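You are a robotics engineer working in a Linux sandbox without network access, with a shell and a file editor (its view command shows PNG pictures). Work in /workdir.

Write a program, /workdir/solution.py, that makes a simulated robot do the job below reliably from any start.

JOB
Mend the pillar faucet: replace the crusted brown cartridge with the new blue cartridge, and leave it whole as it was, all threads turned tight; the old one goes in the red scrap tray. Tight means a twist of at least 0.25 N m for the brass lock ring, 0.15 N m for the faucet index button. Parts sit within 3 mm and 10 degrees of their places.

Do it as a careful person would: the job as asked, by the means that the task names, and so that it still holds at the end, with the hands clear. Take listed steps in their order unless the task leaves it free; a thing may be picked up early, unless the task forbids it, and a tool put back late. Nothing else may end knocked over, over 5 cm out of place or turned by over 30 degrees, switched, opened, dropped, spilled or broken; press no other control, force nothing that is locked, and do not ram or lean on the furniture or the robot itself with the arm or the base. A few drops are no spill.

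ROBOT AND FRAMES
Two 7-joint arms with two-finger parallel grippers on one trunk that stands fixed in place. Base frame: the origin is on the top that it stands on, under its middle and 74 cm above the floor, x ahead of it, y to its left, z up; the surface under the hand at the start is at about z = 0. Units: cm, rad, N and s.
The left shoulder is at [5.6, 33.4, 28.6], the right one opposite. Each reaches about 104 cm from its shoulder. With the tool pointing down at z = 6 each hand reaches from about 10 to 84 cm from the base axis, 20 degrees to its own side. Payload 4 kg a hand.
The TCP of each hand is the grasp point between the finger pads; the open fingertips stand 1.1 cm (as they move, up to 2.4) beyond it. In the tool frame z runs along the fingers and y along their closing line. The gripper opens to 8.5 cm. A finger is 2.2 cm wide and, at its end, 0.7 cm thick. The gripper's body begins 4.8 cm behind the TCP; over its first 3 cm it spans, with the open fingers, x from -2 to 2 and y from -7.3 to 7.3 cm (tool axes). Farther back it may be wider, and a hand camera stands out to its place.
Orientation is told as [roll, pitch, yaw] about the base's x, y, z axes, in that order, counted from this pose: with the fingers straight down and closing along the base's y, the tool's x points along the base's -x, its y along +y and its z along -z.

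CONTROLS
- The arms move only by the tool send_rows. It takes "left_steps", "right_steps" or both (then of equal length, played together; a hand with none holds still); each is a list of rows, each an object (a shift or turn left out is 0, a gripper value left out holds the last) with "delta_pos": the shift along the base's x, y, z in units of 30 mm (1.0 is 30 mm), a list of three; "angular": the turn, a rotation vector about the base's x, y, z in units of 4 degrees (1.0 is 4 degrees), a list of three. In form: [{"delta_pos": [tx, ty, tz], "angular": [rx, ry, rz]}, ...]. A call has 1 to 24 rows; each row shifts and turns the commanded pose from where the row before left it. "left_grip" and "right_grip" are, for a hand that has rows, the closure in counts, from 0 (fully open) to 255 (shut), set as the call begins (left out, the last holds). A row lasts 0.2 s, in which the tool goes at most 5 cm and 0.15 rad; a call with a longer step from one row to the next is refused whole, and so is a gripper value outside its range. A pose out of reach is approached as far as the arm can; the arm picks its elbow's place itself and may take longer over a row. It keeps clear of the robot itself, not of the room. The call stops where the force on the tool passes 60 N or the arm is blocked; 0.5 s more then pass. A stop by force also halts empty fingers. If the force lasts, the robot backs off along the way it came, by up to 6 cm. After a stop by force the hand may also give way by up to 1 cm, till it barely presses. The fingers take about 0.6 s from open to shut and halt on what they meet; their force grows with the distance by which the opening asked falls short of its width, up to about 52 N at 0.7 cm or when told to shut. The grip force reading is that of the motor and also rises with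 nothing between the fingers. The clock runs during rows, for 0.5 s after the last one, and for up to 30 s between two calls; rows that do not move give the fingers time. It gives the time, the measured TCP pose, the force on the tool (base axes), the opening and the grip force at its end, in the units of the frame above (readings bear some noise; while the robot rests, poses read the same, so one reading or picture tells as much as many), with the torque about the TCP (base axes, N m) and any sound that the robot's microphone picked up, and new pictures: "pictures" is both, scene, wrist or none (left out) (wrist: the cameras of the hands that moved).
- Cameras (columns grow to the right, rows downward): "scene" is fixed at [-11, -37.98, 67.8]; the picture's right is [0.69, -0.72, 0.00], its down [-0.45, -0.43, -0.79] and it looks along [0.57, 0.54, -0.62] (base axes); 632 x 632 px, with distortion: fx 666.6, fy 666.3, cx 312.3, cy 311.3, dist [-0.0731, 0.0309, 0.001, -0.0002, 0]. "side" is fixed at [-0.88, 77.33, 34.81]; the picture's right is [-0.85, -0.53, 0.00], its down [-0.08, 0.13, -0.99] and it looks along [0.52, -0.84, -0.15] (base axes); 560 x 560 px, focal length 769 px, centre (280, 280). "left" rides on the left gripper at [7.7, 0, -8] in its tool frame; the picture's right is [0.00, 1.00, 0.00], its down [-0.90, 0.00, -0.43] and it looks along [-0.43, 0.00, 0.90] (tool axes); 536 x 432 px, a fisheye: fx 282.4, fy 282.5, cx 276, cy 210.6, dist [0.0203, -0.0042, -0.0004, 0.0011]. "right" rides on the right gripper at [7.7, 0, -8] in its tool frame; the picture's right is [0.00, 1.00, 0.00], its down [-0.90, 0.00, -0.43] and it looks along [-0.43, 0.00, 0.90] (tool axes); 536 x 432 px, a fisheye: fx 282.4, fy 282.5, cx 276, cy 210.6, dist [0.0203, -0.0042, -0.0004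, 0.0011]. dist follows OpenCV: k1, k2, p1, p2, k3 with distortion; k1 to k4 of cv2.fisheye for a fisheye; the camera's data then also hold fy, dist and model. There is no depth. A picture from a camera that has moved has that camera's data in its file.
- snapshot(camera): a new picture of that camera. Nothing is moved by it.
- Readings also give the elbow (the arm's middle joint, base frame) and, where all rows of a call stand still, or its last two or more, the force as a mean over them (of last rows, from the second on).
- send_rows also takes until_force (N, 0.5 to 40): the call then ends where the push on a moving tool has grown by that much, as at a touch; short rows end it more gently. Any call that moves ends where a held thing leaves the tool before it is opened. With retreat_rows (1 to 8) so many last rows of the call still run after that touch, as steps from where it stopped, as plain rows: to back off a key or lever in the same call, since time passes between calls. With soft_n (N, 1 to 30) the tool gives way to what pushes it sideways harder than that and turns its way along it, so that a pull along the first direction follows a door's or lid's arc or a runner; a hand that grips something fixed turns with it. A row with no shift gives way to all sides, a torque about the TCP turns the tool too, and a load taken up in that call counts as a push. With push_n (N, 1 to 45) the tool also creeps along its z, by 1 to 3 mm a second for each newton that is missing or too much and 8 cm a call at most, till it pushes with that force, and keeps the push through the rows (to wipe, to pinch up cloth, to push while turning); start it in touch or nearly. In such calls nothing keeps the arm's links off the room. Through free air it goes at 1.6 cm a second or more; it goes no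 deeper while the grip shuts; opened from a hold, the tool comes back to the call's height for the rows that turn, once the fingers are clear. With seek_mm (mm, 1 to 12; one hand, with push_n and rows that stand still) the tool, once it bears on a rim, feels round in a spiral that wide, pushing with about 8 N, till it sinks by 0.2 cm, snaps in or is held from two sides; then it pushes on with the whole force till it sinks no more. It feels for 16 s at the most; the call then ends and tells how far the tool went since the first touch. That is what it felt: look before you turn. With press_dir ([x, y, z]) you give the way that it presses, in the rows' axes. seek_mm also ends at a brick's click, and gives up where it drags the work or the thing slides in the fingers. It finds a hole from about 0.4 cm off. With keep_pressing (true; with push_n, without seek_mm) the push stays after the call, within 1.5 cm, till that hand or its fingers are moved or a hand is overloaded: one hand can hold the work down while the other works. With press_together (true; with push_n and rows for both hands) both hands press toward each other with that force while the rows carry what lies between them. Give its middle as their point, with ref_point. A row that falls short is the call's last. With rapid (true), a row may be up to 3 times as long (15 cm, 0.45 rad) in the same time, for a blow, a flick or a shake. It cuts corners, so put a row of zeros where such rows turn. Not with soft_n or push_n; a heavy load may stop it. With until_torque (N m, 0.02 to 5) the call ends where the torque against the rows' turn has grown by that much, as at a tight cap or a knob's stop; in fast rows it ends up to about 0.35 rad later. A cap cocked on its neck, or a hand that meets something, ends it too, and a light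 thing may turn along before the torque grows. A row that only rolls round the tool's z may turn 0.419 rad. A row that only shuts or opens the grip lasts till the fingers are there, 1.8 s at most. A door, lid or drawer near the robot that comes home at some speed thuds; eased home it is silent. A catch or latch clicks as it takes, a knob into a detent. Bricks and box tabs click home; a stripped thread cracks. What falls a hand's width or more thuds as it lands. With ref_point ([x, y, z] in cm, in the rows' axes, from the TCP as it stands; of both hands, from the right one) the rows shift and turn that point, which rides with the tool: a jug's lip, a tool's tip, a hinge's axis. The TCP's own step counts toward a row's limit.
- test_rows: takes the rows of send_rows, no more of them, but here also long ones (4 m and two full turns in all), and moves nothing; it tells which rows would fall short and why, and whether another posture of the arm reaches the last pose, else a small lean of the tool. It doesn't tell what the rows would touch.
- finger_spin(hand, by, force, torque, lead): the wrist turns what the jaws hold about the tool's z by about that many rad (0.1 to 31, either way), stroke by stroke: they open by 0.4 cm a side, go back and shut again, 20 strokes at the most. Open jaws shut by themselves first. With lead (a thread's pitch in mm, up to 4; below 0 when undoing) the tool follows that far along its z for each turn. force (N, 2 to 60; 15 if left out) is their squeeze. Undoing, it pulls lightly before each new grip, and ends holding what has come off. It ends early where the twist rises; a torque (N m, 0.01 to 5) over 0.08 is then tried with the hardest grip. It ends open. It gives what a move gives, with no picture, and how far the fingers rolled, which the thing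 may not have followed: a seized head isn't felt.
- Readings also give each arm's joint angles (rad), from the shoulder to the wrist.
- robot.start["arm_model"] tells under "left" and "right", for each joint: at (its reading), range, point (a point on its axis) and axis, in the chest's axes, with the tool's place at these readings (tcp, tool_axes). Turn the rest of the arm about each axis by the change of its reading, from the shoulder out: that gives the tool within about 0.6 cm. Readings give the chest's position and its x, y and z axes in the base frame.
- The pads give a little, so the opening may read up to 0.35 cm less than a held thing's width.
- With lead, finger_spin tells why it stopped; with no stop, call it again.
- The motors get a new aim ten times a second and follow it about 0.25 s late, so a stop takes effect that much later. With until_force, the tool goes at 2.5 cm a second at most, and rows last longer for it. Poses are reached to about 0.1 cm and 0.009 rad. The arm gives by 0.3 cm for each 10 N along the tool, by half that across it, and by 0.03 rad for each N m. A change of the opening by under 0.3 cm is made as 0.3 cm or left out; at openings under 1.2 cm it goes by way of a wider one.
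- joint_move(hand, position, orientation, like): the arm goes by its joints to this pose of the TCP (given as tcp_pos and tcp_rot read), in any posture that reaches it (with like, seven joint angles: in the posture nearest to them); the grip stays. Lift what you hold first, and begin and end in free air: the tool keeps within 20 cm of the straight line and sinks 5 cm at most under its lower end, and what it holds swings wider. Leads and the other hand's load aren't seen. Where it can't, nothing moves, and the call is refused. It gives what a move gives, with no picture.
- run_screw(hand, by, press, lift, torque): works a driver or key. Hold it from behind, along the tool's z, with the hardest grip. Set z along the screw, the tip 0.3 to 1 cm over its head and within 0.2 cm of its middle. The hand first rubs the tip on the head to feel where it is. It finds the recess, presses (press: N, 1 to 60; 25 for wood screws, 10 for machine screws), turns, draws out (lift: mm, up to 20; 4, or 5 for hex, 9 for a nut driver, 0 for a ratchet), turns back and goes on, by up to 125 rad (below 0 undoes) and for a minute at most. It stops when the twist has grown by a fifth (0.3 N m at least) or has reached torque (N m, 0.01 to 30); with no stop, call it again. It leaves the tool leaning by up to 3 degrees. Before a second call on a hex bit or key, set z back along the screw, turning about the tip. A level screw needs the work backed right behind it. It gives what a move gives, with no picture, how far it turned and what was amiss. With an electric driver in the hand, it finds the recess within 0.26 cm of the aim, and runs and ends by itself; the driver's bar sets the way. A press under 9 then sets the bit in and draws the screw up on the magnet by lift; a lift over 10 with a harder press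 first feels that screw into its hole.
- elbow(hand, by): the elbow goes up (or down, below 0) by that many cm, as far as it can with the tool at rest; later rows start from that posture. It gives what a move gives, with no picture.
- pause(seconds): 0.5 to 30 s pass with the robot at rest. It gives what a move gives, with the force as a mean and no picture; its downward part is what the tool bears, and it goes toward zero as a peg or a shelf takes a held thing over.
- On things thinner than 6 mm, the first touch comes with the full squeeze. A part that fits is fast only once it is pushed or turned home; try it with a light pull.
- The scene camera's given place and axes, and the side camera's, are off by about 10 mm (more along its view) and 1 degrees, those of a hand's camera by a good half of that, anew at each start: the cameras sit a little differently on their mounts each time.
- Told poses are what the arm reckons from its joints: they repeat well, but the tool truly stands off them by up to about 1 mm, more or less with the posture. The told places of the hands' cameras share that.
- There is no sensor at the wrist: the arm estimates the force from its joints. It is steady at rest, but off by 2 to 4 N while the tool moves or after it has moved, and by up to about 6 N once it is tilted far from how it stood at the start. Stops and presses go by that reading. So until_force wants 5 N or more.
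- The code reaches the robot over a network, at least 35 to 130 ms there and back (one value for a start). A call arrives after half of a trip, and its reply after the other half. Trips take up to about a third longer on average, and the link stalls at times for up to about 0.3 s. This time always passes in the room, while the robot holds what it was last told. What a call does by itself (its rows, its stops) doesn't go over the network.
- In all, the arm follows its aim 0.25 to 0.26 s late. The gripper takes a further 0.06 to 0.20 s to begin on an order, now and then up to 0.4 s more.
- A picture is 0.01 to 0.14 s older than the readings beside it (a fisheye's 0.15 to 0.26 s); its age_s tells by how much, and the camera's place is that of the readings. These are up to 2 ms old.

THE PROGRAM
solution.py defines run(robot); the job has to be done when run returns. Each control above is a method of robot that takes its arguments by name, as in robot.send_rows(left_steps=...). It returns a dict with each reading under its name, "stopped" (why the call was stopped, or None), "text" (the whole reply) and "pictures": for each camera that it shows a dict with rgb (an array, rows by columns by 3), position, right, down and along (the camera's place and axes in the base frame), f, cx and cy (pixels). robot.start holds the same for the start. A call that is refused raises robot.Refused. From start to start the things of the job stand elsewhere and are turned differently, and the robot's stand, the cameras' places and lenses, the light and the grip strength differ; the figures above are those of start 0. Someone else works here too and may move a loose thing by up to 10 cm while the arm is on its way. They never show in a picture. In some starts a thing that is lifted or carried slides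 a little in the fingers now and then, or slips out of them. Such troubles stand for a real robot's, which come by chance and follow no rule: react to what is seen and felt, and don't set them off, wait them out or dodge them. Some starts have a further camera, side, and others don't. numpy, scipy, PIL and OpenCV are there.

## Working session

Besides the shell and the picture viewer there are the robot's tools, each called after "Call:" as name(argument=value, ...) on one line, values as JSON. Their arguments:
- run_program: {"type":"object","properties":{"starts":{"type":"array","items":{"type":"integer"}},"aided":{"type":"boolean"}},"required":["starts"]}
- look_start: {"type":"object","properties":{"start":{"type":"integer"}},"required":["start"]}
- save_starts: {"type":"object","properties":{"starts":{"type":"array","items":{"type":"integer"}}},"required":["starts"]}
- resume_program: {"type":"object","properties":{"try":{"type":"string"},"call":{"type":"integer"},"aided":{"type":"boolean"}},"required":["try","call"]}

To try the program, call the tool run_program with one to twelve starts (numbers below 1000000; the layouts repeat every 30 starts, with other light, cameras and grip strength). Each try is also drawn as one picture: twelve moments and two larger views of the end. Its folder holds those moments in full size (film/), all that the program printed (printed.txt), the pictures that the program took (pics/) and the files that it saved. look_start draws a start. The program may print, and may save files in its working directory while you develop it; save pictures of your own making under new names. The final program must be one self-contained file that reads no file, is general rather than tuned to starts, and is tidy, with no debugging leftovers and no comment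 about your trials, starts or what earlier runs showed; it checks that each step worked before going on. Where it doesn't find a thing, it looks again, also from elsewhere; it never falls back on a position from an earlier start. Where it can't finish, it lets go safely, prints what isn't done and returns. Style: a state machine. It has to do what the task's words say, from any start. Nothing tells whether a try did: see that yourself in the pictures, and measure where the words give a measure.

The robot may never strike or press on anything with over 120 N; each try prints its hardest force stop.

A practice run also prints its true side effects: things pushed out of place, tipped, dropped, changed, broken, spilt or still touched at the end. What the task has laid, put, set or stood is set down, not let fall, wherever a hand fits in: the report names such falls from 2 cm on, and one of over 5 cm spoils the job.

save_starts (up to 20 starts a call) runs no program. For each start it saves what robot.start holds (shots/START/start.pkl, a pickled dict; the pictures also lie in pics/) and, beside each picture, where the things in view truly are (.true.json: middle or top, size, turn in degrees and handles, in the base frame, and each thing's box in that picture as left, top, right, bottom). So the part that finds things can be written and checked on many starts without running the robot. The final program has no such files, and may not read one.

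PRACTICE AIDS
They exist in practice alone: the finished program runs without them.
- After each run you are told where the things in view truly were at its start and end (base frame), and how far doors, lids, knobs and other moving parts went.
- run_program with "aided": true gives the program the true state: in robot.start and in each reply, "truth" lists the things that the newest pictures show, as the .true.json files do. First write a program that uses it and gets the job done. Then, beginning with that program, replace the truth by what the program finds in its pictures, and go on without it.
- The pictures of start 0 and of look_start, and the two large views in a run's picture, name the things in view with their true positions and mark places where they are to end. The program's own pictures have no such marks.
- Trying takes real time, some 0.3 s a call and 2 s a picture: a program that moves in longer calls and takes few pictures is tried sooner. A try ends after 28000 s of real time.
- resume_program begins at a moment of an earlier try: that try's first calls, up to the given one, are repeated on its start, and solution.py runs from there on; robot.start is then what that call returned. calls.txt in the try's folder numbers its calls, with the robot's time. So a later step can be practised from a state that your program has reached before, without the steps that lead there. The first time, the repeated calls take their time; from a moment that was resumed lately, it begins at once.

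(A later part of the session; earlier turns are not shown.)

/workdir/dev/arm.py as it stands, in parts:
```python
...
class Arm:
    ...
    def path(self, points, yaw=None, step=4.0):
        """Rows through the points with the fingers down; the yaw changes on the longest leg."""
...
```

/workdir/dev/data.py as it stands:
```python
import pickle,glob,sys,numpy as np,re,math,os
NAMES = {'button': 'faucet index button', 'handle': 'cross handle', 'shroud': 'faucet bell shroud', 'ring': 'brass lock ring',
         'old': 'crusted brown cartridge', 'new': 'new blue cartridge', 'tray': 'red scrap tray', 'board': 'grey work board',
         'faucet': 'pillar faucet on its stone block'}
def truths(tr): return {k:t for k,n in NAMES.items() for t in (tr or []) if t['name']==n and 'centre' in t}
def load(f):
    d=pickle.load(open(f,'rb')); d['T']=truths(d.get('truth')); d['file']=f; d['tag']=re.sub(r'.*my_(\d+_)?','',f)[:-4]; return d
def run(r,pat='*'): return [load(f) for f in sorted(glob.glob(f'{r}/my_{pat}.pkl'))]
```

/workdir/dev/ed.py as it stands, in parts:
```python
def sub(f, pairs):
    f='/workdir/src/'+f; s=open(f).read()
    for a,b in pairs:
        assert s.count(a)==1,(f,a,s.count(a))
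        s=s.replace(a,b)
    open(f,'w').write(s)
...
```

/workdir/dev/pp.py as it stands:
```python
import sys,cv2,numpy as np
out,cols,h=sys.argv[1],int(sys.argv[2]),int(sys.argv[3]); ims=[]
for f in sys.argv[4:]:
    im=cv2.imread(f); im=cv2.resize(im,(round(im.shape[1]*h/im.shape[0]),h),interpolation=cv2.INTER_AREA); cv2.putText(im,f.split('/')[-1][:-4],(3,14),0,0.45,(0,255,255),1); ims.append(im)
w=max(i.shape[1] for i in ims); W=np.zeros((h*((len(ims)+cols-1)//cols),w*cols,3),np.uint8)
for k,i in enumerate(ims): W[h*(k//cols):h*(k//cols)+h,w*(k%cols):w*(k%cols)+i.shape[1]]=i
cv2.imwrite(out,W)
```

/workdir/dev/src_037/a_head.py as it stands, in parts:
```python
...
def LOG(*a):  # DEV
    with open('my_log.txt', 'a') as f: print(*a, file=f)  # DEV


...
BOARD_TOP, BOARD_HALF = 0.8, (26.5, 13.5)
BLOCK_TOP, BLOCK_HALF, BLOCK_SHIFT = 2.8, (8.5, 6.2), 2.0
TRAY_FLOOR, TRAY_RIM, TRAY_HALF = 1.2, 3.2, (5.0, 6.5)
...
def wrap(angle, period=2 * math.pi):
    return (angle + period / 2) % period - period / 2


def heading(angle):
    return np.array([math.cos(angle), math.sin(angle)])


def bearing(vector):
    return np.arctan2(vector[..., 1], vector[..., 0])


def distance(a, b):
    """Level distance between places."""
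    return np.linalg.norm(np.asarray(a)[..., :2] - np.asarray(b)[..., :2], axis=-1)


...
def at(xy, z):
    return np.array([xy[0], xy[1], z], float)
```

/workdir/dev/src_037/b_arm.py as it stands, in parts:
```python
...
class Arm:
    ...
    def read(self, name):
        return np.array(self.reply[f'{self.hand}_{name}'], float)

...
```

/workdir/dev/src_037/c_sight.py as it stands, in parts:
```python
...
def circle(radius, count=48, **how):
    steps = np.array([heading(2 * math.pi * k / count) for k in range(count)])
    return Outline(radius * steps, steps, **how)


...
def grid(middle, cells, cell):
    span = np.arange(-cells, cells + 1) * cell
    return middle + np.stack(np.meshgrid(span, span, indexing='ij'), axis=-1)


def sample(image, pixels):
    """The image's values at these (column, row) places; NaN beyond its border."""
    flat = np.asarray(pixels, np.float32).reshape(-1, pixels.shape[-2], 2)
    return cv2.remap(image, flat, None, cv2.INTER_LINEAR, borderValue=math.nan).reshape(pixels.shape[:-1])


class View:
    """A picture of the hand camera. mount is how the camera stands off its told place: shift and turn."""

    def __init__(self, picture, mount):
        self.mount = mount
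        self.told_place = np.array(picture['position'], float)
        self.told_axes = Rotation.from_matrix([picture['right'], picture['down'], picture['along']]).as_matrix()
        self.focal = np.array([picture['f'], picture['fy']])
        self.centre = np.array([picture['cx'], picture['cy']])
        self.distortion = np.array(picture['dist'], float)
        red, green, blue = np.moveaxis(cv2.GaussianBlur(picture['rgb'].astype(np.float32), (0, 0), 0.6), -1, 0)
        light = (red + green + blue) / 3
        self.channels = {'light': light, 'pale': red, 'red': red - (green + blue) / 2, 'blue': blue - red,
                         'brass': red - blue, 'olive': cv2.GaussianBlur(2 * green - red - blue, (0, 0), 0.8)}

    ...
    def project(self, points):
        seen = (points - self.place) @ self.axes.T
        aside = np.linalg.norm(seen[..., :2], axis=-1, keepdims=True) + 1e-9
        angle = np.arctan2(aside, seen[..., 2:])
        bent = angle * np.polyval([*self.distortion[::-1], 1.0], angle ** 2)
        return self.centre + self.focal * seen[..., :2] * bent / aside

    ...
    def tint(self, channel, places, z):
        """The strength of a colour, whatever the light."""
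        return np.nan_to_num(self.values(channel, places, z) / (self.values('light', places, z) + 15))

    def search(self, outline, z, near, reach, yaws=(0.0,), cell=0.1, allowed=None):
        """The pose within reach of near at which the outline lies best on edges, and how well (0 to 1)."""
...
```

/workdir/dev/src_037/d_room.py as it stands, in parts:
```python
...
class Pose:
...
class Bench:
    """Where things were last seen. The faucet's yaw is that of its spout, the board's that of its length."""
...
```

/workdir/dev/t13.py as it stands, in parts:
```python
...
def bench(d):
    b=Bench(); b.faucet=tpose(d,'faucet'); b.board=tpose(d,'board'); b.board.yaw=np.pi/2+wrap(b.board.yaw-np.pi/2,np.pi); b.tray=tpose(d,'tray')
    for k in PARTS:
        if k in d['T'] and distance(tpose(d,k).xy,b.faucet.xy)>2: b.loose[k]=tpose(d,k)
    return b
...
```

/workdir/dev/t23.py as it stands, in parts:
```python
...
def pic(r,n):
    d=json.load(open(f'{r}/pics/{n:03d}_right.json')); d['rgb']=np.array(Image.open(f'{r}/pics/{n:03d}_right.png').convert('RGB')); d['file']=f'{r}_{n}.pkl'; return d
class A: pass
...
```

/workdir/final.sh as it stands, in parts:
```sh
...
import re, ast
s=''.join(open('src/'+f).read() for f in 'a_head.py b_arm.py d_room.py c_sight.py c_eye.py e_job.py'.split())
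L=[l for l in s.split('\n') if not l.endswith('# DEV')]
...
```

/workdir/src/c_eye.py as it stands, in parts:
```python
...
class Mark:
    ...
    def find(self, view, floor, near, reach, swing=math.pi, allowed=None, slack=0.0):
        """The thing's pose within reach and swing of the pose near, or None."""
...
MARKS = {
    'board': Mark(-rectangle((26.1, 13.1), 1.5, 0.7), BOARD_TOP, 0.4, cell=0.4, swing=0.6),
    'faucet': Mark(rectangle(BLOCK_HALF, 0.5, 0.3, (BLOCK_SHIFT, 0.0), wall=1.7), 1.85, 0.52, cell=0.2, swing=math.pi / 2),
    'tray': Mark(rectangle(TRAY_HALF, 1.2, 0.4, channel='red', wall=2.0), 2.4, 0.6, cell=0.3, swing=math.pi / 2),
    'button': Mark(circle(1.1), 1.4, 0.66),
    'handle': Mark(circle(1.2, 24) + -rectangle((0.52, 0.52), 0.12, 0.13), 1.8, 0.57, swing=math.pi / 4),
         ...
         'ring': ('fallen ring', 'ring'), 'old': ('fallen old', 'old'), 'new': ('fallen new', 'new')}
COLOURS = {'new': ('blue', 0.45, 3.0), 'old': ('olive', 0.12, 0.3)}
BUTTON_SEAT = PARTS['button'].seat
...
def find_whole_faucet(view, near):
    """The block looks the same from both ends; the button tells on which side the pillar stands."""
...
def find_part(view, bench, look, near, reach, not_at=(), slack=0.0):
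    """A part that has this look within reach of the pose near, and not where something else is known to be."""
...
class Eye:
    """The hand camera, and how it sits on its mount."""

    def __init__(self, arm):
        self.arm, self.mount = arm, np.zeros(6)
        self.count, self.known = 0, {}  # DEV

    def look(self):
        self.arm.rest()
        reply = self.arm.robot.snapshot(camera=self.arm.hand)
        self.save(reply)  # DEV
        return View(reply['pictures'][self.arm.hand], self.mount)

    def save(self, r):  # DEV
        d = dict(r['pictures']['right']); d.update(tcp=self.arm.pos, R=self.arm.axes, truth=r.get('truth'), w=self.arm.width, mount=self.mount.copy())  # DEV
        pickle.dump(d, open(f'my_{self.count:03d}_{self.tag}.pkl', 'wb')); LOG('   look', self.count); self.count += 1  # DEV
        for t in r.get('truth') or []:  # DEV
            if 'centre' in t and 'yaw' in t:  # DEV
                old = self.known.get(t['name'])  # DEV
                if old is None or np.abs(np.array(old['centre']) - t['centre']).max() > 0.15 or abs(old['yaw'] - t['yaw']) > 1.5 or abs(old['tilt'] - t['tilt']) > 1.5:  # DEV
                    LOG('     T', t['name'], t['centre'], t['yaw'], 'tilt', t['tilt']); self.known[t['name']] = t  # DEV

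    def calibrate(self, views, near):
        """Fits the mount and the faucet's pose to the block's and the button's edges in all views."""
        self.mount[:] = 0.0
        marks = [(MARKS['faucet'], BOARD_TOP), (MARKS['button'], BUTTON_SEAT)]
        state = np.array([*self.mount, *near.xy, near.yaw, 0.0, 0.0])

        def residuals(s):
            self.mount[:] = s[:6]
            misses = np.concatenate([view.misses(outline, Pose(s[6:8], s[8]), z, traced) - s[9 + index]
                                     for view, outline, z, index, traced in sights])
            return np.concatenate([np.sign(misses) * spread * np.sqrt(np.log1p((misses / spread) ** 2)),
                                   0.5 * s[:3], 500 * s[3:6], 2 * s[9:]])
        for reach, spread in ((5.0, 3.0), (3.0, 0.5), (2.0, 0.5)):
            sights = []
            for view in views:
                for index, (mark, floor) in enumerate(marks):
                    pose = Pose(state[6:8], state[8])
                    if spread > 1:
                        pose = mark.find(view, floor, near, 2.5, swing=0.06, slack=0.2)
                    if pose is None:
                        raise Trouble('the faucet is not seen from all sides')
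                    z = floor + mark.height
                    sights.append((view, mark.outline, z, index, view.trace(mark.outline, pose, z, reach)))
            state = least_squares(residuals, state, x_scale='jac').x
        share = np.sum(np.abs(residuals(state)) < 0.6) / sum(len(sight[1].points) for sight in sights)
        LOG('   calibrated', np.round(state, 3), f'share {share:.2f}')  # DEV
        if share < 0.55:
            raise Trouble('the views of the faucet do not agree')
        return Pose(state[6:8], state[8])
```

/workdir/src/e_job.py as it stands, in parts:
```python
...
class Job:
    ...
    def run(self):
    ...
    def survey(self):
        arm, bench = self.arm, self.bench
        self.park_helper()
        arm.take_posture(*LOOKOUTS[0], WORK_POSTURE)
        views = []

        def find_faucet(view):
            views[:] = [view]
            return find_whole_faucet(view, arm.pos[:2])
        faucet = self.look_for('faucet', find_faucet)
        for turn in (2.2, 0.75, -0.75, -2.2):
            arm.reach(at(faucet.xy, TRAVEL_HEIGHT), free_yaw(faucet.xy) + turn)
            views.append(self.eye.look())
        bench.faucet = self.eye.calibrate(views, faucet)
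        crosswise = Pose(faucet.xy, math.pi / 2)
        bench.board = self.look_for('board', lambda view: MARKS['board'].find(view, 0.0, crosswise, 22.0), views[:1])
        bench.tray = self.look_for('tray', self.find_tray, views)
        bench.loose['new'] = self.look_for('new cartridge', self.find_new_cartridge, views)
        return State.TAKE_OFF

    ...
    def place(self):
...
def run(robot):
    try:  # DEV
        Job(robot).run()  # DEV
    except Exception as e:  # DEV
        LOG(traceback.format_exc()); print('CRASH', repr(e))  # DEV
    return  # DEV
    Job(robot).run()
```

```bash
cd /workdir && P=runs/048_start118/pics; L=$(ls $P | grep right.png | sed 's/_right.png//' | tr '\n' ' '); echo $L; python dev/pp.py /tmp/a.png 4 320 $(ls $P/*_right.png | sed -n 19,34p)
```

```text
000 009 012 017 022 027 031 081 089 094 108 116 122 148 156 161 204 212 216 241 247 252 257 261 265 270 273 304 309 313 317 321 325 354 358 362 366 370 374 403 407 412 416 420 423 450 454 458 462 466 469 498 502 506 510 514 517 548 552 556 560 564 567 596 600 605 609 613
```

View /tmp/a.png

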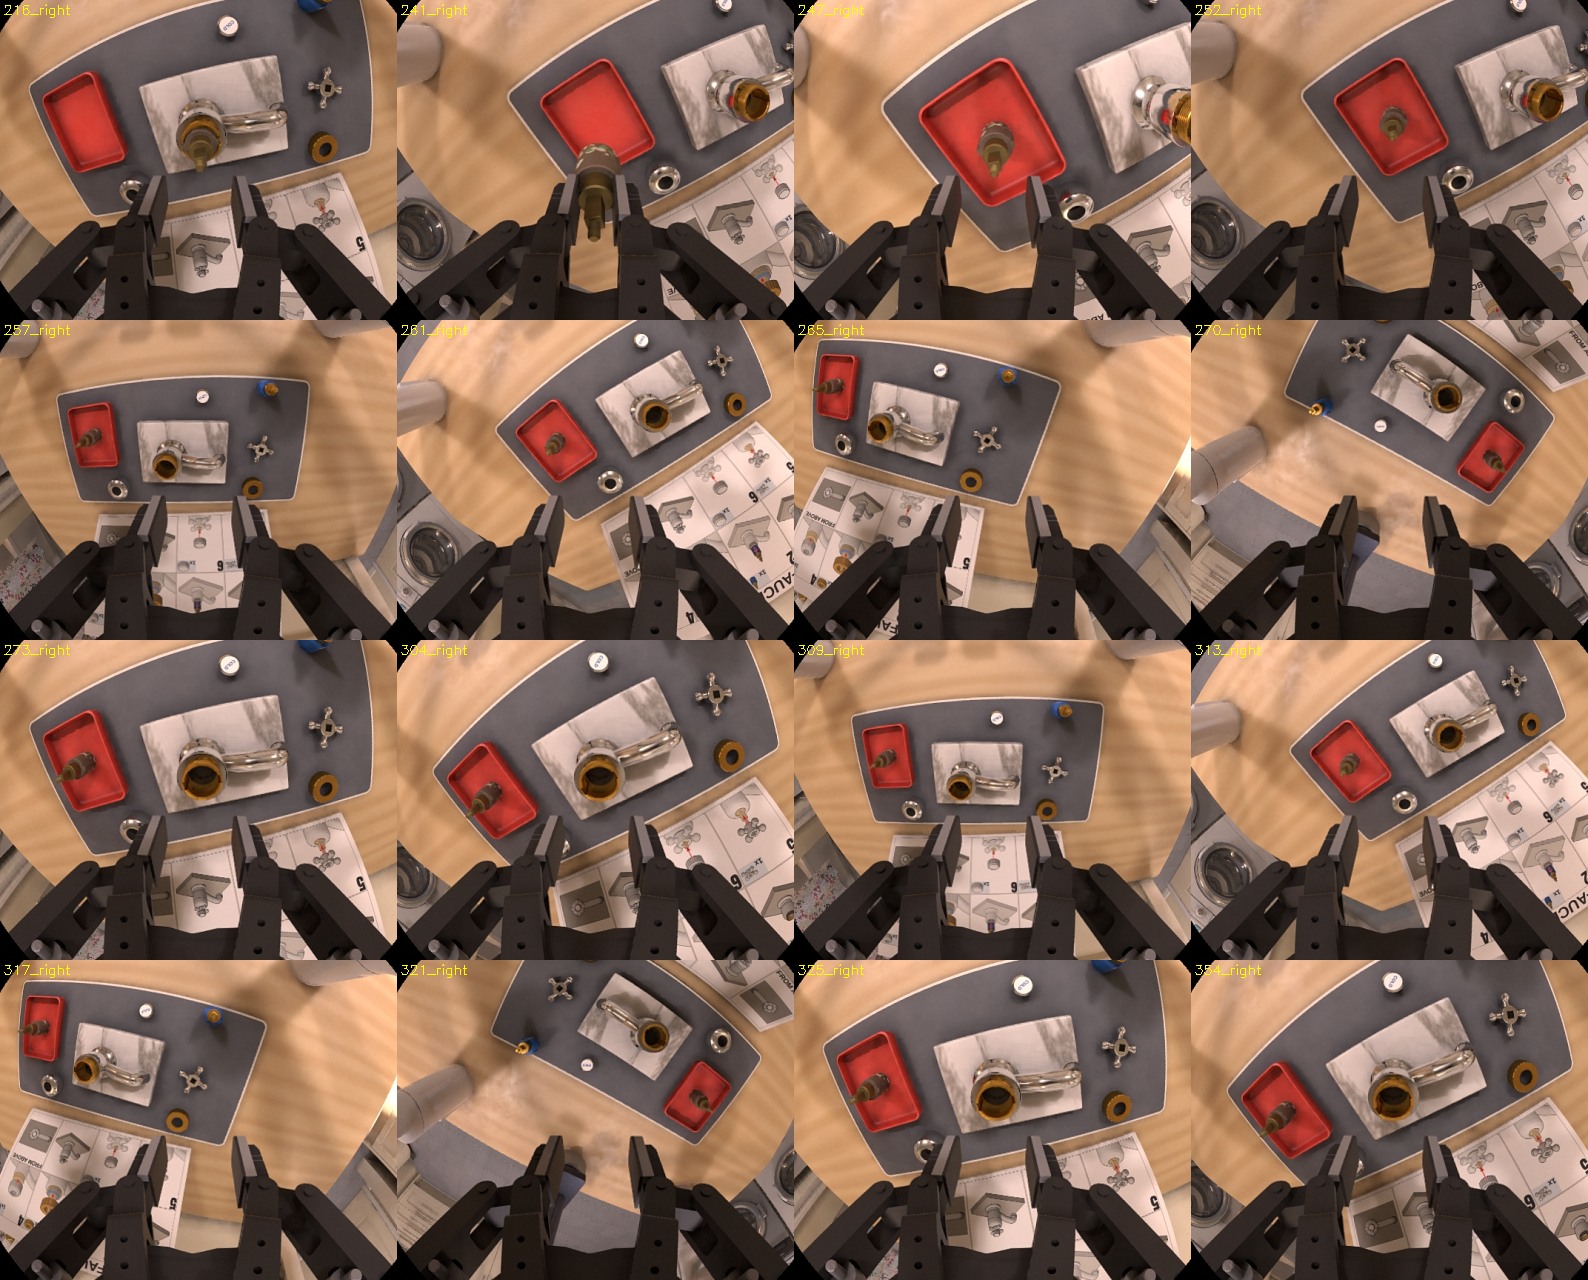

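```bash
cd /workdir && cat > dev/un.py <<'E'
from env import *
import env, json
from PIL import Image
def pic(f):
    d=json.load(open(f[:-4]+'.json')); d['rgb']=np.array(Image.open(f).convert('RGB')); d['file']=f; return d
def pics(r): return sorted(glob.glob(r+'/pics/*_right.png'))[1:]
def survey(r):
    eye=Eye(None); ds=[pic(f) for f in pics(r)[:5]]
    views=[View(d,eye.mount) for d in ds]
    f=find_whole_faucet(views[0],np.array([29.,8.]))
    b=Bench(); b.faucet=eye.calibrate(views,f); b.board=MARKS['board'].find(views[0],0.0,Pose(f.xy,math.pi/2),22.)
    b.tray=MARKS['tray'].find(views[0],BOARD_TOP,Pose(views[0].place[:2]),30.)
    return eye,b,ds,views
E
cat > dev/t25.py <<'E'
from un import *
from multiprocessing import Pool
def one(r):
    try: eye,b,ds,views=survey(r)
    except Exception as e: return r,None
    pts=b.board.place(np.stack(np.meshgrid(np.arange(-24,25,2.),np.arange(-11,12,2.)),axis=-1))
    blk=b.faucet.place(np.stack(np.meshgrid(np.arange(-5,10,1.),np.array([-5,-4,4,5.])),axis=-1))
    def col(P,z):
        c=[[sample(d['rgb'][...,k].astype(np.float32),v.project(np.dstack([P,np.full(P.shape[:2],z)]))) for k in range(3)] for d,v in zip(ds,views)]
        return np.nanmedian(np.moveaxis(np.array(c),1,0).reshape(3,-1),axis=1)
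    cb,ck=col(pts,BOARD_TOP),col(blk,BLOCK_TOP)
    # picture after the old cartridge was set down
    best=None
    for f in pics(r):
        j=json.load(open(f[:-4]+'.json'))
        if abs(j['position'][2]-21.1)<0.6 and distance(j['position'],b.tray.xy)<10.5 and best is None: best=f
    return r,dict(mount=eye.mount.copy(),b=b,cb=cb,ck=ck,old=best)
if __name__=='__main__':
    rs=sorted(glob.glob('runs/03[23567]_*')+glob.glob('runs/048_*'))
    out=dict(Pool(4).map(one,rs))
    for r,o in out.items():
        if o: o['b']={k:(getattr(o['b'],k).xy,getattr(o['b'],k).yaw) for k in ('faucet','board','tray')}
    pickle.dump(out,open('dev/casts.pkl','wb'))
    for r,o in out.items():
        if o: print(r[5:],o['cb'],np.round(o['cb']/o['cb'][1],2),o['ck'],np.round(o['ck']/o['ck'][1],2),o['old'] and o['old'][-13:-10])
        else: print(r,'none')
E
nproc; time python dev/t25.py
```

```text
2
032_start60 [72.99707 66.94287 66.99805] [1.09 1.   1.  ] [126.913574 115.51953  106.078125] [1.1  1.   0.92] 230
032_start61 [80.05078 73.6875  75.18359] [1.09 1.   1.02] [155.99219 145.96484 139.63232] [1.07 1.   0.96] 239
032_start62 [100.078125  88.25098   88.12402 ] [1.13 1.   1.  ] [181.53955 169.61377 158.60498] [1.07 1.   0.94] 235
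032_start65 [81.69238 75.60156 79.     ] [1.08 1.   1.04] [163.05176 154.48438 150.40234] [1.06 1.   0.97] 232
032_start66 [85.74609 79.39844 82.86035] [1.08 1.   1.04] [154.28516 150.28223 144.20557] [1.03 1.   0.96] 231
032_start69 [92.11719 87.96484 88.71875] [1.05 1.   1.01] [175.26855 170.54395 161.16797] [1.03 1.   0.95] 232
032_start72 [77.15625  67.       67.180664] [1.15 1.   1.  ] [146.8003  132.1289  123.06299] [1.11 1.   0.93] None
032_start73 [97.       89.7334   88.328125] [1.08 1.   0.98] [185.48047 172.45117 158.08398] [1.08 1.   0.92] 235
032_start74 [78.211914 77.69238  85.36719 ] [1.01 1.   1.1 ] [125.47266  125.081055 124.73828 ] [1. 1. 1.] 233
032_start76 [64.15625 61.19922 63.5625 ] [1.05 1.   1.04] [123.84473 120.99902 118.1875 ] [1.02 1.   0.98] 235
032_start77 [76.       72.234375 76.71875 ] [1.05 1.   1.06] [132.09814 127.26367 123.39844] [1.04 1.   0.97] 232
032_start81 [83.06055 71.84961 69.78516] [1.16 1.   0.97] [152.69238 141.25195 130.38086] [1.08 1.   0.92] 236
033_start63 [102.94629  91.5625   91.09375] [1.12 1.   0.99] [178.99756 165.      151.7334 ] [1.08 1.   0.92] 237
033_start64 [97.76074  88.382324 89.74805 ] [1.11 1.   1.02] [181.78418 173.65234 167.31445] [1.05 1.   0.96] 236
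033_start65 [81.677734 75.6875   79.24609 ] [1.08 1.   1.05] [163.30566 154.51758 149.6123 ] [1.06 1.   0.97] 232
033_start67 [93.73633 84.26953 87.98828] [1.11 1.   1.04] [164.14355 151.64014 147.08008] [1.08 1.   0.97] 237
033_start72 [77.28711 67.      67.28125] [1.15 1.   1.  ] [146.02441  131.65723  122.399414] [1.11 1.   0.93] 232
033_start84 [83.35547 77.71094 81.87695] [1.07 1.   1.05] [158.36328 153.18701 150.27832] [1.03 1.   0.98] None
033_start85 [81.25     74.072266 79.40039 ] [1.1  1.   1.07] [151.3711  144.21973 144.6875 ] [1.05 1.   1.  ] 237
033_start87 [83.93848 81.03906 85.33594] [1.04 1.   1.05] [154.25781 149.99219 147.72461] [1.03 1.   0.98] 231
033_start88 [96.62109  90.177734 97.180664] [1.07 1.   1.08] [168.65234 163.03516 165.88867] [1.03 1.   1.02] None
033_start89 [69.08789 65.31641 64.36328] [1.06 1.   0.99] [121.12744  118.65039  111.921875] [1.02 1.   0.94] 237
035_start49 [91.183105 82.27588  80.691895] [1.11 1.   0.98] [170.10938 156.97119 143.47656] [1.08 1.   0.91] 265
035_start50 [91.13672 82.80176 81.47656] [1.1  1.   0.98] [180.91406 174.35645 164.34375] [1.04 1.   0.94] 257
035_start60 [73.22363  66.896484 66.75391 ] [1.09 1.   1.  ] [125.82666 114.49414 105.67285] [1.1  1.   0.92] 257
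035_start63 [102.850586  91.62695   91.06152 ] [1.12 1.   0.99] [179.84375 165.58594 155.25488] [1.09 1.   0.94] 261
035_start68 [81.97656 73.27246 73.84375] [1.12 1.   1.01] [137.84961 127.71094 119.68359] [1.08 1.   0.94] 257
035_start73 [97.      89.97363 88.69238] [1.08 1.   0.99] [184.82031 171.53955 157.78906] [1.08 1.   0.92] 255
035_start84 [82.41016 77.12744 81.24414] [1.07 1.   1.05] [157.0332  151.41895 148.85352] [1.04 1.   0.98] 262
035_start88 [96.53467  90.01367  97.098145] [1.07 1.   1.08] [171.3125  164.57227 166.95117] [1.04 1.   1.01] 258
036_start100 [85.328125 80.921875 85.66797 ] [1.05 1.   1.06] [147.85352 142.72852 139.27637] [1.04 1.   0.98] 247
036_start101 [81.625    76.416016 78.73633 ] [1.07 1.   1.03] [142.62793 134.78027 126.93359] [1.06 1.   0.94] 246
036_start90 [79.259766 74.1875   75.38086 ] [1.07 1.   1.02] [133.00293  123.728516 114.53418 ] [1.07 1.   0.93] 245
036_start91 [92.34424 76.2207  73.71875] [1.21 1.   0.97] [184.87305 162.19336 148.01855] [1.14 1.   0.91] 248
036_start92 [82.03125 78.      81.     ] [1.05 1.   1.04] [156.42188 152.52148 148.85156] [1.03 1.   0.98] 247
036_start93 [93.13086 88.90625 91.34375] [1.05 1.   1.03] [166.42383 161.07422 156.06787] [1.03 1.   0.97] 245
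036_start94 [98.21094  85.40234  80.384766] [1.15 1.   0.94] [182.04102 165.80762 148.01953] [1.1  1.   0.89] 247
036_start95 [84.46289 79.75    84.77539] [1.06 1.   1.06] [166.89795 160.47754 158.10742] [1.04 1.   0.99] 244
036_start96 [78.46875  75.865234 83.78125 ] [1.03 1.   1.1 ] [145.80762 145.46533 148.84375] [1.   1.   1.02] 246
036_start97 [89.83496 79.24414 80.5459 ] [1.13 1.   1.02] [173.0918  161.51807 154.08984] [1.07 1.   0.95] 246
036_start98 [70.92969 60.58789 59.5    ] [1.17 1.   0.98] [121.84668 107.16016  96.37012] [1.14 1.   0.9 ] 249
036_start99 [75.515625 72.0625   78.6875  ] [1.05 1.   1.09] [145.77344 141.07031 141.89062] [1.03 1.   1.01] 245
037_start102 [91.984375 83.91113  85.36719 ] [1.1  1.   1.02] [167.06885 155.82275 147.12744] [1.07 1.   0.94] 241
037_start103 [91.46484 81.97168 80.83984] [1.12 1.   0.99] [168.75586 154.75    141.88135] [1.09 1.   0.92] 239
037_start104 [92.4375  79.36328 77.94922] [1.16 1.   0.98] [155.3125  136.85791 124.61279] [1.13 1.   0.91] 238
037_start105 [77.03125 74.95703 79.     ] [1.03 1.   1.05] [141.12402 137.18018 134.24902] [1.03 1.   0.98] 240
037_start106 [81.5625  78.44336 83.25391] [1.04 1.   1.06] [154.65771 153.1914  153.68848] [1.01 1.   1.  ] 238
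037_start107 [95.      92.84375 99.3125 ] [1.02 1.   1.07] [158.95996 155.69385 153.15625] [1.02 1.   0.98] 238
037_start108 [73.46582 70.0625  75.64453] [1.05 1.   1.08] [140.25781 135.96875 135.83887] [1.03 1.   1.  ] 238
037_start109 [92.99414 86.34766 90.41406] [1.08 1.   1.05] [174.46631 167.93848 164.41211] [1.04 1.   0.98] 244
037_start110 [83.1001   75.802734 77.16797 ] [1.1  1.   1.02] [162.07812 153.9043  147.26953] [1.05 1.   0.96] 242
037_start111 [78.9375  71.84961 75.     ] [1.1  1.   1.04] [149.29004 139.69922 135.03125] [1.07 1.   0.97] 242
037_start112 [92.77734  90.09375  96.771484] [1.03 1.   1.07] [162.66211 160.02539 159.48535] [1.02 1.   1.  ] 241
037_start113 [107.10547   98.328125 102.24609 ] [1.09 1.   1.04] [194.88086 184.72852 178.81445] [1.05 1.   0.97] 421
048_start114 [81.75    80.36328 88.21094] [1.02 1.   1.1 ] [153.51855 155.53223 161.19922] [0.99 1.   1.04] 241
048_start115 [80.12598 80.13916 88.5918 ] [1.   1.   1.11] [148.66016 151.44922 154.58447] [0.98 1.   1.02] 242
048_start116 [85.168945 76.976074 81.103516] [1.11 1.   1.05] [155.12012 145.50586 144.76953] [1.07 1.   0.99] 244
048_start117 [110.762695 102.18555  106.63818 ] [1.08 1.   1.04] [199.38965 186.91797 182.01465] [1.07 1.   0.97] 246
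048_start118 [100.04883  83.12598  82.43945] [1.2  1.   0.99] [179.13477 152.19629 140.41553] [1.18 1.   0.92] 247
048_start119 [92.17969 86.88672 91.90625] [1.06 1.   1.06] [161.89062 155.52197 154.36328] [1.04 1.   0.99] 283
048_start120 [123.04199 115.29297 120.00391] [1.07 1.   1.04] [202.02832 194.46875 187.69043] [1.04 1.   0.97] 239
048_start121 [71.00293  64.4082   62.768555] [1.1  1.   0.97] [150.59619 140.41797 129.80762] [1.07 1.   0.92] 243
048_start122 [81.09473  70.09033  68.322266] [1.16 1.   0.97] [147.8623  133.26074 121.14453] [1.11 1.   0.91] 241
048_start123 [84.54004  79.618164 81.30078 ] [1.06 1.   1.02] [147.53906 144.35547 136.58594] [1.02 1.   0.95] 242
048_start124 [106.54199 105.      116.34375] [1.01 1.   1.11] [181.10889 185.34717 189.82031] [0.98 1.   1.02] 241
048_start125 [115.180664 110.03125  110.17578 ] [1.05 1.   1.  ] [220.22754 215.40039 203.98438] [1.02 1.   0.95] 241
real	1m35.671s
user	2m59.905s
sys	0m2.048s
```

```bash
cd /workdir && cat > dev/t26.py <<'E'
from un import *
out=pickle.load(open('dev/casts.pkl','rb'))
L=[]; env.LOG=lambda *a: L.append(a)
rows=[]
for r,o in out.items():
    if not o or not o['old'] or r.endswith('037_start113'): continue
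    b=Bench(); b.faucet,b.board,b.tray=(Pose(*o['b'][k]) for k in ('faucet','board','tray'))
    res=[]
    for gains in (np.ones(3), o['cb'].mean()/o['cb']):
        d=pic(o['old']); d['rgb']=d['rgb']*gains; v=View(d,o['mount'])
        near=Pose(v.told_place[:2]+7.7*heading(bearing(np.array(d['down'][:2]))))
        p,fit=v.search(MARKS['old'].outline,TRAY_FLOOR+5,near.xy,1.5)
        g=grid(p.xy,1,0.1); t=v.tint('olive',g,TRAY_FLOOR+5)
        d0=pic(pics(r)[0]); d0['rgb']=d0['rgb']*gains; v0=View(d0,o['mount'])
        G=grid(b.board.xy,130,0.2); tb=v0.tint('blue',G,3.3); to=v0.tint('olive',G,3.3)
        res+=[fit,np.median(t),t.max(),np.sort(tb.ravel())[-60],np.sort(tb.ravel())[-600]]
    rows.append(res); 
    if res[1]<0.2: print(r[5:],np.round(res,2))
rows=np.array(rows); print(len(rows)); print(np.percentile(rows,[0,5,50,95,100],axis=0).round(2))
E
python dev/t26.py
```

```text
032_start60 [0.64 0.01 0.08 0.57 0.01 0.65 0.1  0.17 0.63 0.08]
032_start61 [0.65 0.03 0.07 0.89 0.06 0.66 0.13 0.18 0.92 0.11]
032_start62 [0.63 0.04 0.09 0.85 0.01 0.63 0.19 0.24 0.92 0.12]
032_start65 [0.66 0.02 0.06 0.89 0.05 0.66 0.12 0.16 0.9  0.08]
032_start66 [0.63 0.06 0.11 0.97 0.11 0.63 0.17 0.21 0.98 0.14]
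032_start69 [0.67 0.12 0.15 0.84 0.06 0.67 0.18 0.2  0.86 0.09]
032_start73 [0.61 0.05 0.08 0.43 0.   0.61 0.13 0.15 0.5  0.08]
032_start74 [0.61 0.09 0.13 0.85 0.15 0.62 0.14 0.18 0.77 0.08]
032_start76 [0.63 0.11 0.15 0.84 0.09 0.63 0.17 0.21 0.83 0.09]
032_start77 [0.65 0.04 0.08 0.83 0.09 0.65 0.13 0.16 0.81 0.08]
032_start81 [0.69 0.08 0.1  0.51 0.   0.7  0.23 0.25 0.63 0.15]
033_start63 [0.7  0.03 0.06 0.81 0.   0.7  0.17 0.2  0.88 0.1 ]
033_start64 [0.66 0.04 0.08 0.67 0.04 0.66 0.18 0.21 0.71 0.12]
033_start65 [0.67 0.02 0.05 0.9  0.05 0.67 0.11 0.15 0.9  0.07]
033_start67 [0.66 0.06 0.09 0.47 0.06 0.66 0.2  0.23 0.51 0.12]
033_start72 [ 0.68 -0.02  0.01  0.67  0.    0.68  0.14  0.17  0.76  0.1 ]
033_start85 [0.67 0.04 0.07 0.87 0.1  0.67 0.17 0.2  0.86 0.11]
033_start87 [0.64 0.08 0.1  0.85 0.09 0.64 0.14 0.17 0.82 0.08]
033_start89 [0.65 0.09 0.12 0.85 0.07 0.65 0.15 0.17 0.89 0.13]
035_start49 [0.67 0.14 0.16 0.94 0.   0.67 0.25 0.27 1.01 0.09]
035_start50 [0.68 0.08 0.13 0.44 0.04 0.68 0.17 0.23 0.53 0.13]
035_start60 [0.7  0.01 0.07 0.56 0.01 0.71 0.11 0.16 0.63 0.09]
035_start63 [0.68 0.02 0.04 0.81 0.   0.68 0.15 0.17 0.88 0.1 ]
035_start68 [0.68 0.11 0.13 0.51 0.03 0.68 0.24 0.25 0.58 0.12]
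035_start73 [0.65 0.11 0.14 0.42 0.   0.65 0.19 0.22 0.49 0.08]
035_start84 [0.7  0.03 0.05 0.52 0.08 0.7  0.13 0.15 0.52 0.09]
035_start88 [0.66 0.07 0.1  0.72 0.12 0.66 0.19 0.22 0.7  0.11]
036_start100 [0.67 0.07 0.09 0.53 0.11 0.67 0.16 0.17 0.52 0.1 ]
036_start101 [0.69 0.06 0.11 1.   0.07 0.7  0.15 0.19 1.01 0.1 ]
036_start90 [0.71 0.09 0.12 0.58 0.03 0.72 0.17 0.2  0.62 0.07]
036_start91 [ 0.7  -0.05  0.03  0.92  0.    0.71  0.16  0.23  1.04  0.12]
036_start92 [0.66 0.06 0.08 1.02 0.08 0.66 0.13 0.15 1.01 0.09]
036_start93 [0.71 0.03 0.07 0.92 0.08 0.71 0.1  0.14 0.92 0.09]
036_start94 [0.68 0.01 0.05 0.53 0.   0.69 0.15 0.19 0.66 0.11]
036_start95 [0.63 0.04 0.1  0.96 0.08 0.63 0.14 0.19 0.94 0.08]
036_start96 [0.68 0.1  0.13 1.   0.18 0.68 0.18 0.21 0.94 0.12]
036_start97 [0.67 0.06 0.1  0.43 0.03 0.67 0.21 0.24 0.51 0.12]
036_start98 [ 0.66 -0.04 -0.03  0.55  0.    0.67  0.13  0.17  0.66  0.1 ]
036_start99 [0.66 0.09 0.12 0.92 0.14 0.66 0.18 0.21 0.87 0.1 ]
037_start102 [0.67 0.06 0.1  0.67 0.03 0.67 0.17 0.21 0.72 0.1 ]
037_start103 [ 0.67 -0.03 -0.    0.39  0.    0.68  0.09  0.11  0.49  0.09]
037_start104 [ 0.67 -0.01  0.01  0.64  0.    0.69  0.16  0.18  0.76  0.09]
037_start105 [0.68 0.11 0.13 0.47 0.1  0.68 0.15 0.16 0.44 0.08]
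037_start106 [0.7  0.13 0.18 0.88 0.13 0.71 0.19 0.25 0.85 0.11]
037_start107 [0.67 0.07 0.09 0.93 0.12 0.67 0.13 0.15 0.89 0.08]
037_start108 [0.64 0.08 0.09 0.94 0.11 0.64 0.17 0.18 0.91 0.08]
037_start109 [0.69 0.09 0.11 1.01 0.09 0.7  0.2  0.22 1.01 0.11]
037_start110 [0.62 0.09 0.12 0.47 0.05 0.62 0.22 0.23 0.52 0.11]
037_start111 [0.69 0.06 0.09 0.57 0.05 0.7  0.19 0.21 0.59 0.1 ]
037_start112 [0.67 0.08 0.09 0.83 0.13 0.67 0.14 0.16 0.78 0.1 ]
048_start114 [0.7  0.11 0.15 0.62 0.18 0.71 0.17 0.21 0.55 0.12]
048_start115 [0.65 0.11 0.15 0.93 0.18 0.65 0.18 0.21 0.85 0.09]
048_start116 [ 0.66 -0.01  0.03  0.44  0.08  0.66  0.16  0.18  0.47  0.11]
048_start117 [0.69 0.01 0.05 0.8  0.06 0.7  0.13 0.17 0.81 0.09]
048_start118 [ 0.69 -0.05 -0.    0.57  0.    0.7   0.17  0.21  0.71  0.09]
048_start119 [0.69 0.06 0.08 0.8  0.09 0.7  0.15 0.17 0.79 0.09]
048_start120 [0.69 0.04 0.08 0.64 0.08 0.69 0.16 0.19 0.65 0.1 ]
048_start121 [0.69 0.07 0.11 0.96 0.01 0.69 0.18 0.21 1.04 0.11]
048_start122 [0.68 0.04 0.07 0.88 0.   0.68 0.19 0.23 0.97 0.11]
048_start123 [0.69 0.11 0.13 0.84 0.08 0.69 0.18 0.2  0.86 0.12]
048_start124 [0.66 0.09 0.11 0.91 0.19 0.67 0.16 0.18 0.84 0.11]
048_start125 [0.64 0.12 0.15 0.87 0.06 0.64 0.18 0.2  0.89 0.1 ]
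62
[[ 0.61 -0.05 -0.03  0.39  0.    0.61  0.09  0.11  0.44  0.07]
 [ 0.63 -0.03  0.01  0.43  0.    0.63  0.11  0.15  0.49  0.08]
 [ 0.67  0.06  0.09  0.82  0.06  0.67  0.17  0.19  0.81  0.1 ]
 [ 0.7   0.12  0.15  1.    0.17  0.71  0.21  0.25  1.01  0.13]
 [ 0.71  0.14  0.18  1.02  0.19  0.72  0.25  0.27  1.04  0.15]]
```

```bash
cd /workdir && cat > dev/t27.py <<'E'
from un import *
out=pickle.load(open('dev/casts.pkl','rb'))
ims=[]
for r in ('runs/048_start118','runs/037_start103','runs/032_start60','runs/036_start91','runs/048_start125','runs/036_start93'):
    o=out[r]
    d=pic(o['old']); d['rgb']=d['rgb']*o['cb'].mean()/o['cb']; v=View(d,o['mount'])
    near=Pose(v.told_place[:2]+7.7*heading(bearing(np.array(d['down'][:2]))))
    p,fit=v.search(MARKS['old'].outline,TRAY_FLOOR+5,near.xy,1.5)
    g=grid(p.xy,125,0.04); P=v.project(np.dstack([g,np.full(g.shape[:2],TRAY_FLOOR+5)]))
    im=np.dstack([np.nan_to_num(sample(d['rgb'][...,k].astype(np.float32),P)) for k in (2,1,0)]).clip(0,255).astype(np.uint8)
    t=v.tint('olive',g,TRAY_FLOOR+5); tm=cv2.applyColorMap(np.clip(t/0.4*255,0,255).astype(np.uint8),cv2.COLORMAP_JET)
    for i in (im,tm): cv2.circle(i,(125,125),26,(255,255,255),1)
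    cv2.putText(im,r[5:],(3,14),0,0.45,(0,255,255),1); ims.append(np.vstack([im,tm]))
cv2.imwrite('/tmp/a.png',np.hstack(ims))
E
python dev/t27.py
```

```text
(no output)
```

View /tmp/a.png

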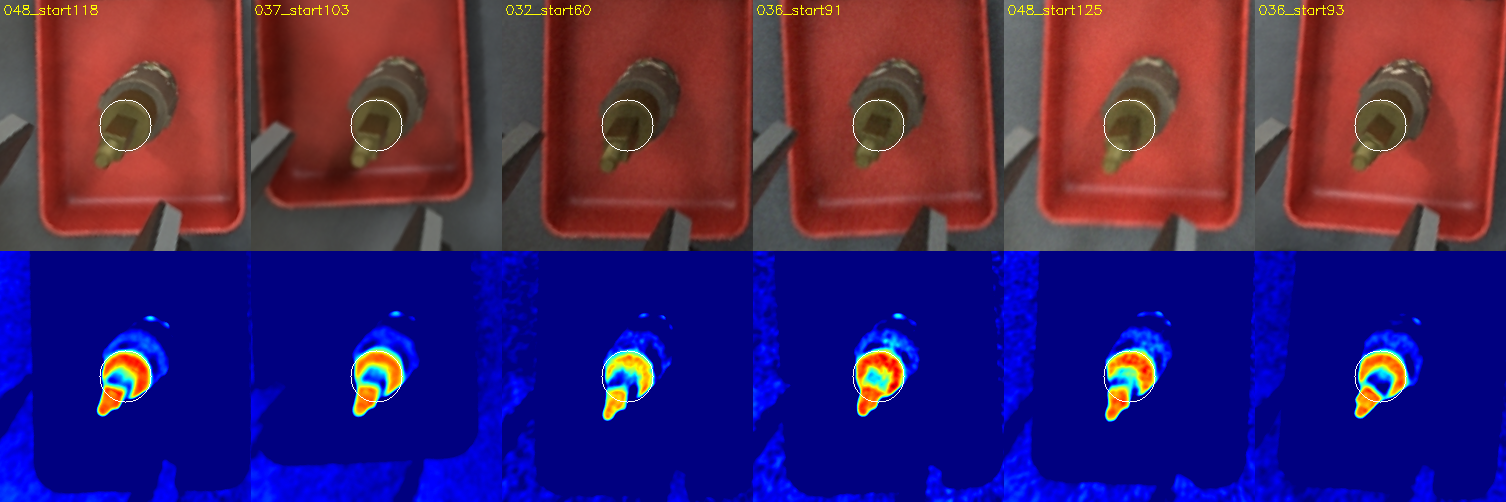

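```bash
cd /workdir && cp -r src dev/src_048 && python - <<'E'
import sys; sys.path.insert(0,'dev')
from ed import sub,between
sub('c_sight.py',[
('''    """A picture of the hand camera. mount is how the camera stands off its told place: shift and turn."""

    def __init__(self, picture, mount):
''','''    """A picture of the hand camera. mount is how the camera stands off its told place: shift and turn."""

    def __init__(self, picture, mount, grey):
'''),
('''        red, green, blue = np.moveaxis(cv2.GaussianBlur(picture['rgb'].astype(np.float32), (0, 0), 0.6), -1, 0)
''','''        self.planes = cv2.split(cv2.GaussianBlur(picture['rgb'].astype(np.float32), (0, 0), 0.6))
        self.balance(grey)

    def balance(self, grey):
        """Takes out the colour cast, given the red, green and blue in which a grey thing shows."""
        red, green, blue = (plane * float(grey.mean() / share) for plane, share in zip(self.planes, grey))
'''),
])
sub('c_eye.py',[
('''    """The hand camera, and how it sits on its mount."""

    def __init__(self, arm):
        self.arm, self.mount = arm, np.zeros(6)
''','''    """The hand camera: how it sits on its mount, and how it shows grey."""

    def __init__(self, arm):
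        self.arm, self.mount, self.grey = arm, np.zeros(6), np.ones(3)
'''),
("[self.arm.hand], self.mount)","[self.arm.hand], self.mount, self.grey)"),
("mount=self.mount.copy())","mount=self.mount.copy(), grey=self.grey.copy())"),
('''        return Pose(state[6:8], state[8])
''','''        return Pose(state[6:8], state[8])

    def balance(self, views, board):
        """Measures the colour cast on the grey board, most of which is bare, and takes it out of the views."""
        points = np.array([at(board.place(spot), BOARD_TOP) for spot in product(range(-24, 25, 2), range(-11, 12, 2))])
        colours = [[sample(plane, view.project(points)) for plane in view.planes] for view in views]
        self.grey = np.nanmedian(colours, axis=(0, 2))
        LOG('   grey', self.grey)  # DEV
        for view in views:
            view.balance(self.grey)
'''),
("'old': ('olive', 0.12, 0.3)","'old': ('olive', 0.18, 1.8)"),
])
sub('e_job.py',[("""crosswise, 22.0), views[:1])
""","""crosswise, 22.0), views[:1])
        self.eye.balance(views, bench.board)
""")])
E
sed -i 's/views=\[View(d,eye.mount) for d in ds\]/views=[View(d,eye.mount,eye.grey) for d in ds]/' dev/un.py
cat > dev/t28.py <<'E'
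"""old against new sight on all recorded pictures with truth"""
import sys; sys.path.insert(0,'/workdir/dev')
from data import *
import collections, types
from multiprocessing import Pool
def lib(d):
    m=types.ModuleType('m'+d[-3:]); sys.modules[m.__name__]=m
    exec(compile(''.join(open(f'{d}/{f}').read() for f in ('a_head.py','b_arm.py','d_room.py','c_sight.py','c_eye.py')),'sol','exec'),m.__dict__)
    m.L=[]; m.LOG=lambda *a: m.L.append(a); return m
O,N=lib('dev/src_048'),lib('src')
def tpose(m,T,k):
    t=T[k]; yaw=m.wrap(math.radians(t['yaw'])+(0 if k=='tray' else math.pi)); xy=np.array(t['centre'][:2],float)
    return m.Pose(xy-2*m.heading(yaw) if k=='faucet' else xy,yaw)
def one(r):
    ds=run(r); res=[]
    if len(ds)<8: return res
    T={}
    for d in ds[:8]:
        for k,v in d['T'].items(): T.setdefault(k,v)
    if not all(k in T for k in ('faucet','board','tray')): return res
    mount=ds[-1]['mount']; eye=N.Eye(None); board=tpose(N,T,'board')
    eye.balance([N.View(d,mount,np.ones(3)) for d in ds[:5]],board)
    for d in ds:
        T.update(d['T']); st,k=d['tag'].rsplit('_',1)
        if st=='survey': k='new'
        if st not in ('survey','pick','put_away','locate','pick_fallen') or k not in d['T']: continue
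        t=d['T'][k]; 
        if t['centre'][2]>8 or abs(d['R'][2,2])<0.8: continue
        if np.linalg.norm(np.array(t['centre'][:2])-np.array(d['position'][:2]))>(25 if st=='survey' else 14): continue
        look=k if t['tilt']<5 else 'fallen '+k
        if look not in N.MARKS or (t['tilt']>5 and abs(t['tilt']-(90 if k in('old','new') else 180))>8): continue
        row=[]
        for m in (O,N):
            b=m.Bench(); b.faucet,b.board,b.tray=(tpose(m,T,x) for x in ('faucet','board','tray')); b.board.yaw=np.pi/2+m.wrap(b.board.yaw-np.pi/2,np.pi)
            v=m.View(d,mount) if m is O else m.View(d,mount,eye.grey)
            tp=tpose(m,T,k); m.L.clear()
            p=m.find_part(v,b,look,tp,2.5)
            row+=[float(m.L[-1][4][4:]), 9 if p is None else float(m.distance(p.xy,tp.xy))]
        res.append((look,st,d['file'],row))
    return res
if __name__=='__main__':
    rs=sorted(glob.glob('runs/02[5-9]_*')+glob.glob('runs/03[0-68]_*'))
    res=sum(Pool(2).map(one,rs),[]); pickle.dump(res,open('dev/t28.pkl','wb'))
    g=collections.defaultdict(list)
    for look,st,f,row in res: g[look,st].append(row)
    for k,v in sorted(g.items()):
        v=np.array(v); o=[]
        for c in (0,2):
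            ok=v[:,c+1]<0.8
            o.append(f"found {ok.sum():3d} wrong {((v[:,c+1]>=0.8)&(v[:,c+1]<9)).sum():2d} fit5% {np.percentile(v[:,c],5):.2f} med {np.median(v[:,c]):.2f} err {np.mean(v[ok,c+1]) if ok.any() else 0:.3f}")
        print(f'{k[0]:14s}{k[1]:12s}{len(v):4d} |',' | '.join(o))
E
time python dev/t28.py
```

```text
button        locate        94 | found  77 wrong  0 fit5% 0.48 med 0.83 err 0.050 | found  77 wrong  0 fit5% 0.48 med 0.83 err 0.050
button        pick          88 | found  88 wrong  0 fit5% 0.83 med 0.88 err 0.082 | found  88 wrong  0 fit5% 0.83 med 0.88 err 0.082
button        put_away      61 | found  61 wrong  0 fit5% 0.83 med 0.88 err 0.071 | found  61 wrong  0 fit5% 0.83 med 0.88 err 0.071
fallen button locate        22 | found  22 wrong  0 fit5% 0.83 med 0.88 err 0.127 | found  22 wrong  0 fit5% 0.83 med 0.87 err 0.131
fallen button pick_fallen    3 | found   3 wrong  0 fit5% 0.85 med 0.86 err 0.128 | found   3 wrong  0 fit5% 0.85 med 0.85 err 0.128
fallen new    locate        53 | found  53 wrong  0 fit5% 0.76 med 0.80 err 0.528 | found  53 wrong  0 fit5% 0.75 med 0.80 err 0.529
fallen new    pick_fallen   10 | found   6 wrong  4 fit5% 0.71 med 0.74 err 0.710 | found   6 wrong  4 fit5% 0.70 med 0.74 err 0.710
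fallen old    locate        12 | found  12 wrong  0 fit5% 0.72 med 0.76 err 0.351 | found  12 wrong  0 fit5% 0.71 med 0.75 err 0.321
fallen old    pick_fallen    2 | found   2 wrong  0 fit5% 0.71 med 0.73 err 0.393 | found   2 wrong  0 fit5% 0.72 med 0.73 err 0.393
fallen ring   locate         6 | found   6 wrong  0 fit5% 0.88 med 0.89 err 0.101 | found   6 wrong  0 fit5% 0.88 med 0.88 err 0.101
fallen ring   pick_fallen    1 | found   1 wrong  0 fit5% 0.88 med 0.88 err 0.077 | found   1 wrong  0 fit5% 0.88 med 0.88 err 0.073
fallen shroud locate         6 | found   6 wrong  0 fit5% 0.62 med 0.66 err 0.168 | found   6 wrong  0 fit5% 0.63 med 0.66 err 0.168
fallen shroud pick_fallen    1 | found   1 wrong  0 fit5% 0.67 med 0.67 err 0.100 | found   1 wrong  0 fit5% 0.67 med 0.67 err 0.100
handle        locate         6 | found   6 wrong  0 fit5% 0.65 med 0.68 err 0.268 | found   6 wrong  0 fit5% 0.65 med 0.68 err 0.267
handle        pick          70 | found  70 wrong  0 fit5% 0.68 med 0.76 err 0.086 | found  70 wrong  0 fit5% 0.68 med 0.76 err 0.086
handle        put_away      61 | found  61 wrong  0 fit5% 0.71 med 0.79 err 0.079 | found  61 wrong  0 fit5% 0.71 med 0.79 err 0.079
new           locate       112 | found 112 wrong  0 fit5% 0.70 med 0.83 err 0.110 | found 112 wrong  0 fit5% 0.74 med 0.83 err 0.108
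new           pick         382 | found 382 wrong  0 fit5% 0.61 med 0.76 err 0.139 | found 382 wrong  0 fit5% 0.66 med 0.76 err 0.134
new           put_away       2 | found   2 wrong  0 fit5% 0.83 med 0.85 err 0.175 | found   2 wrong  0 fit5% 0.83 med 0.85 err 0.174
new           survey       257 | found 171 wrong 37 fit5% 0.00 med 0.73 err 0.169 | found 173 wrong 35 fit5% 0.00 med 0.73 err 0.180
old           locate        48 | found  48 wrong  0 fit5% 0.52 med 0.54 err 0.163 | found  48 wrong  0 fit5% 0.55 med 0.58 err 0.144
old           pick          16 | found   8 wrong  0 fit5% 0.42 med 0.49 err 0.243 | found   8 wrong  0 fit5% 0.40 med 0.50 err 0.208
old           put_away      48 | found  41 wrong  3 fit5% 0.49 med 0.59 err 0.091 | found  48 wrong  0 fit5% 0.62 med 0.67 err 0.089
ring          locate        24 | found  24 wrong  0 fit5% 0.88 med 0.89 err 0.115 | found  24 wrong  0 fit5% 0.87 med 0.88 err 0.118
ring          pick          76 | found  75 wrong  0 fit5% 0.86 med 0.89 err 0.123 | found  74 wrong  0 fit5% 0.85 med 0.89 err 0.124
ring          put_away      52 | found  51 wrong  0 fit5% 0.72 med 0.90 err 0.137 | found  51 wrong  0 fit5% 0.64 med 0.90 err 0.139
shroud        locate        57 | found  57 wrong  0 fit5% 0.88 med 0.89 err 0.115 | found  57 wrong  0 fit5% 0.88 med 0.89 err 0.115
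shroud        pick          90 | found  88 wrong  0 fit5% 0.86 med 0.88 err 0.086 | found  88 wrong  0 fit5% 0.86 med 0.88 err 0.086
shroud        put_away      55 | found  55 wrong  0 fit5% 0.86 med 0.88 err 0.096 | found  55 wrong  0 fit5% 0.86 med 0.88 err 0.096
real	0m47.646s
user	1m15.162s
sys	0m4.093s
```

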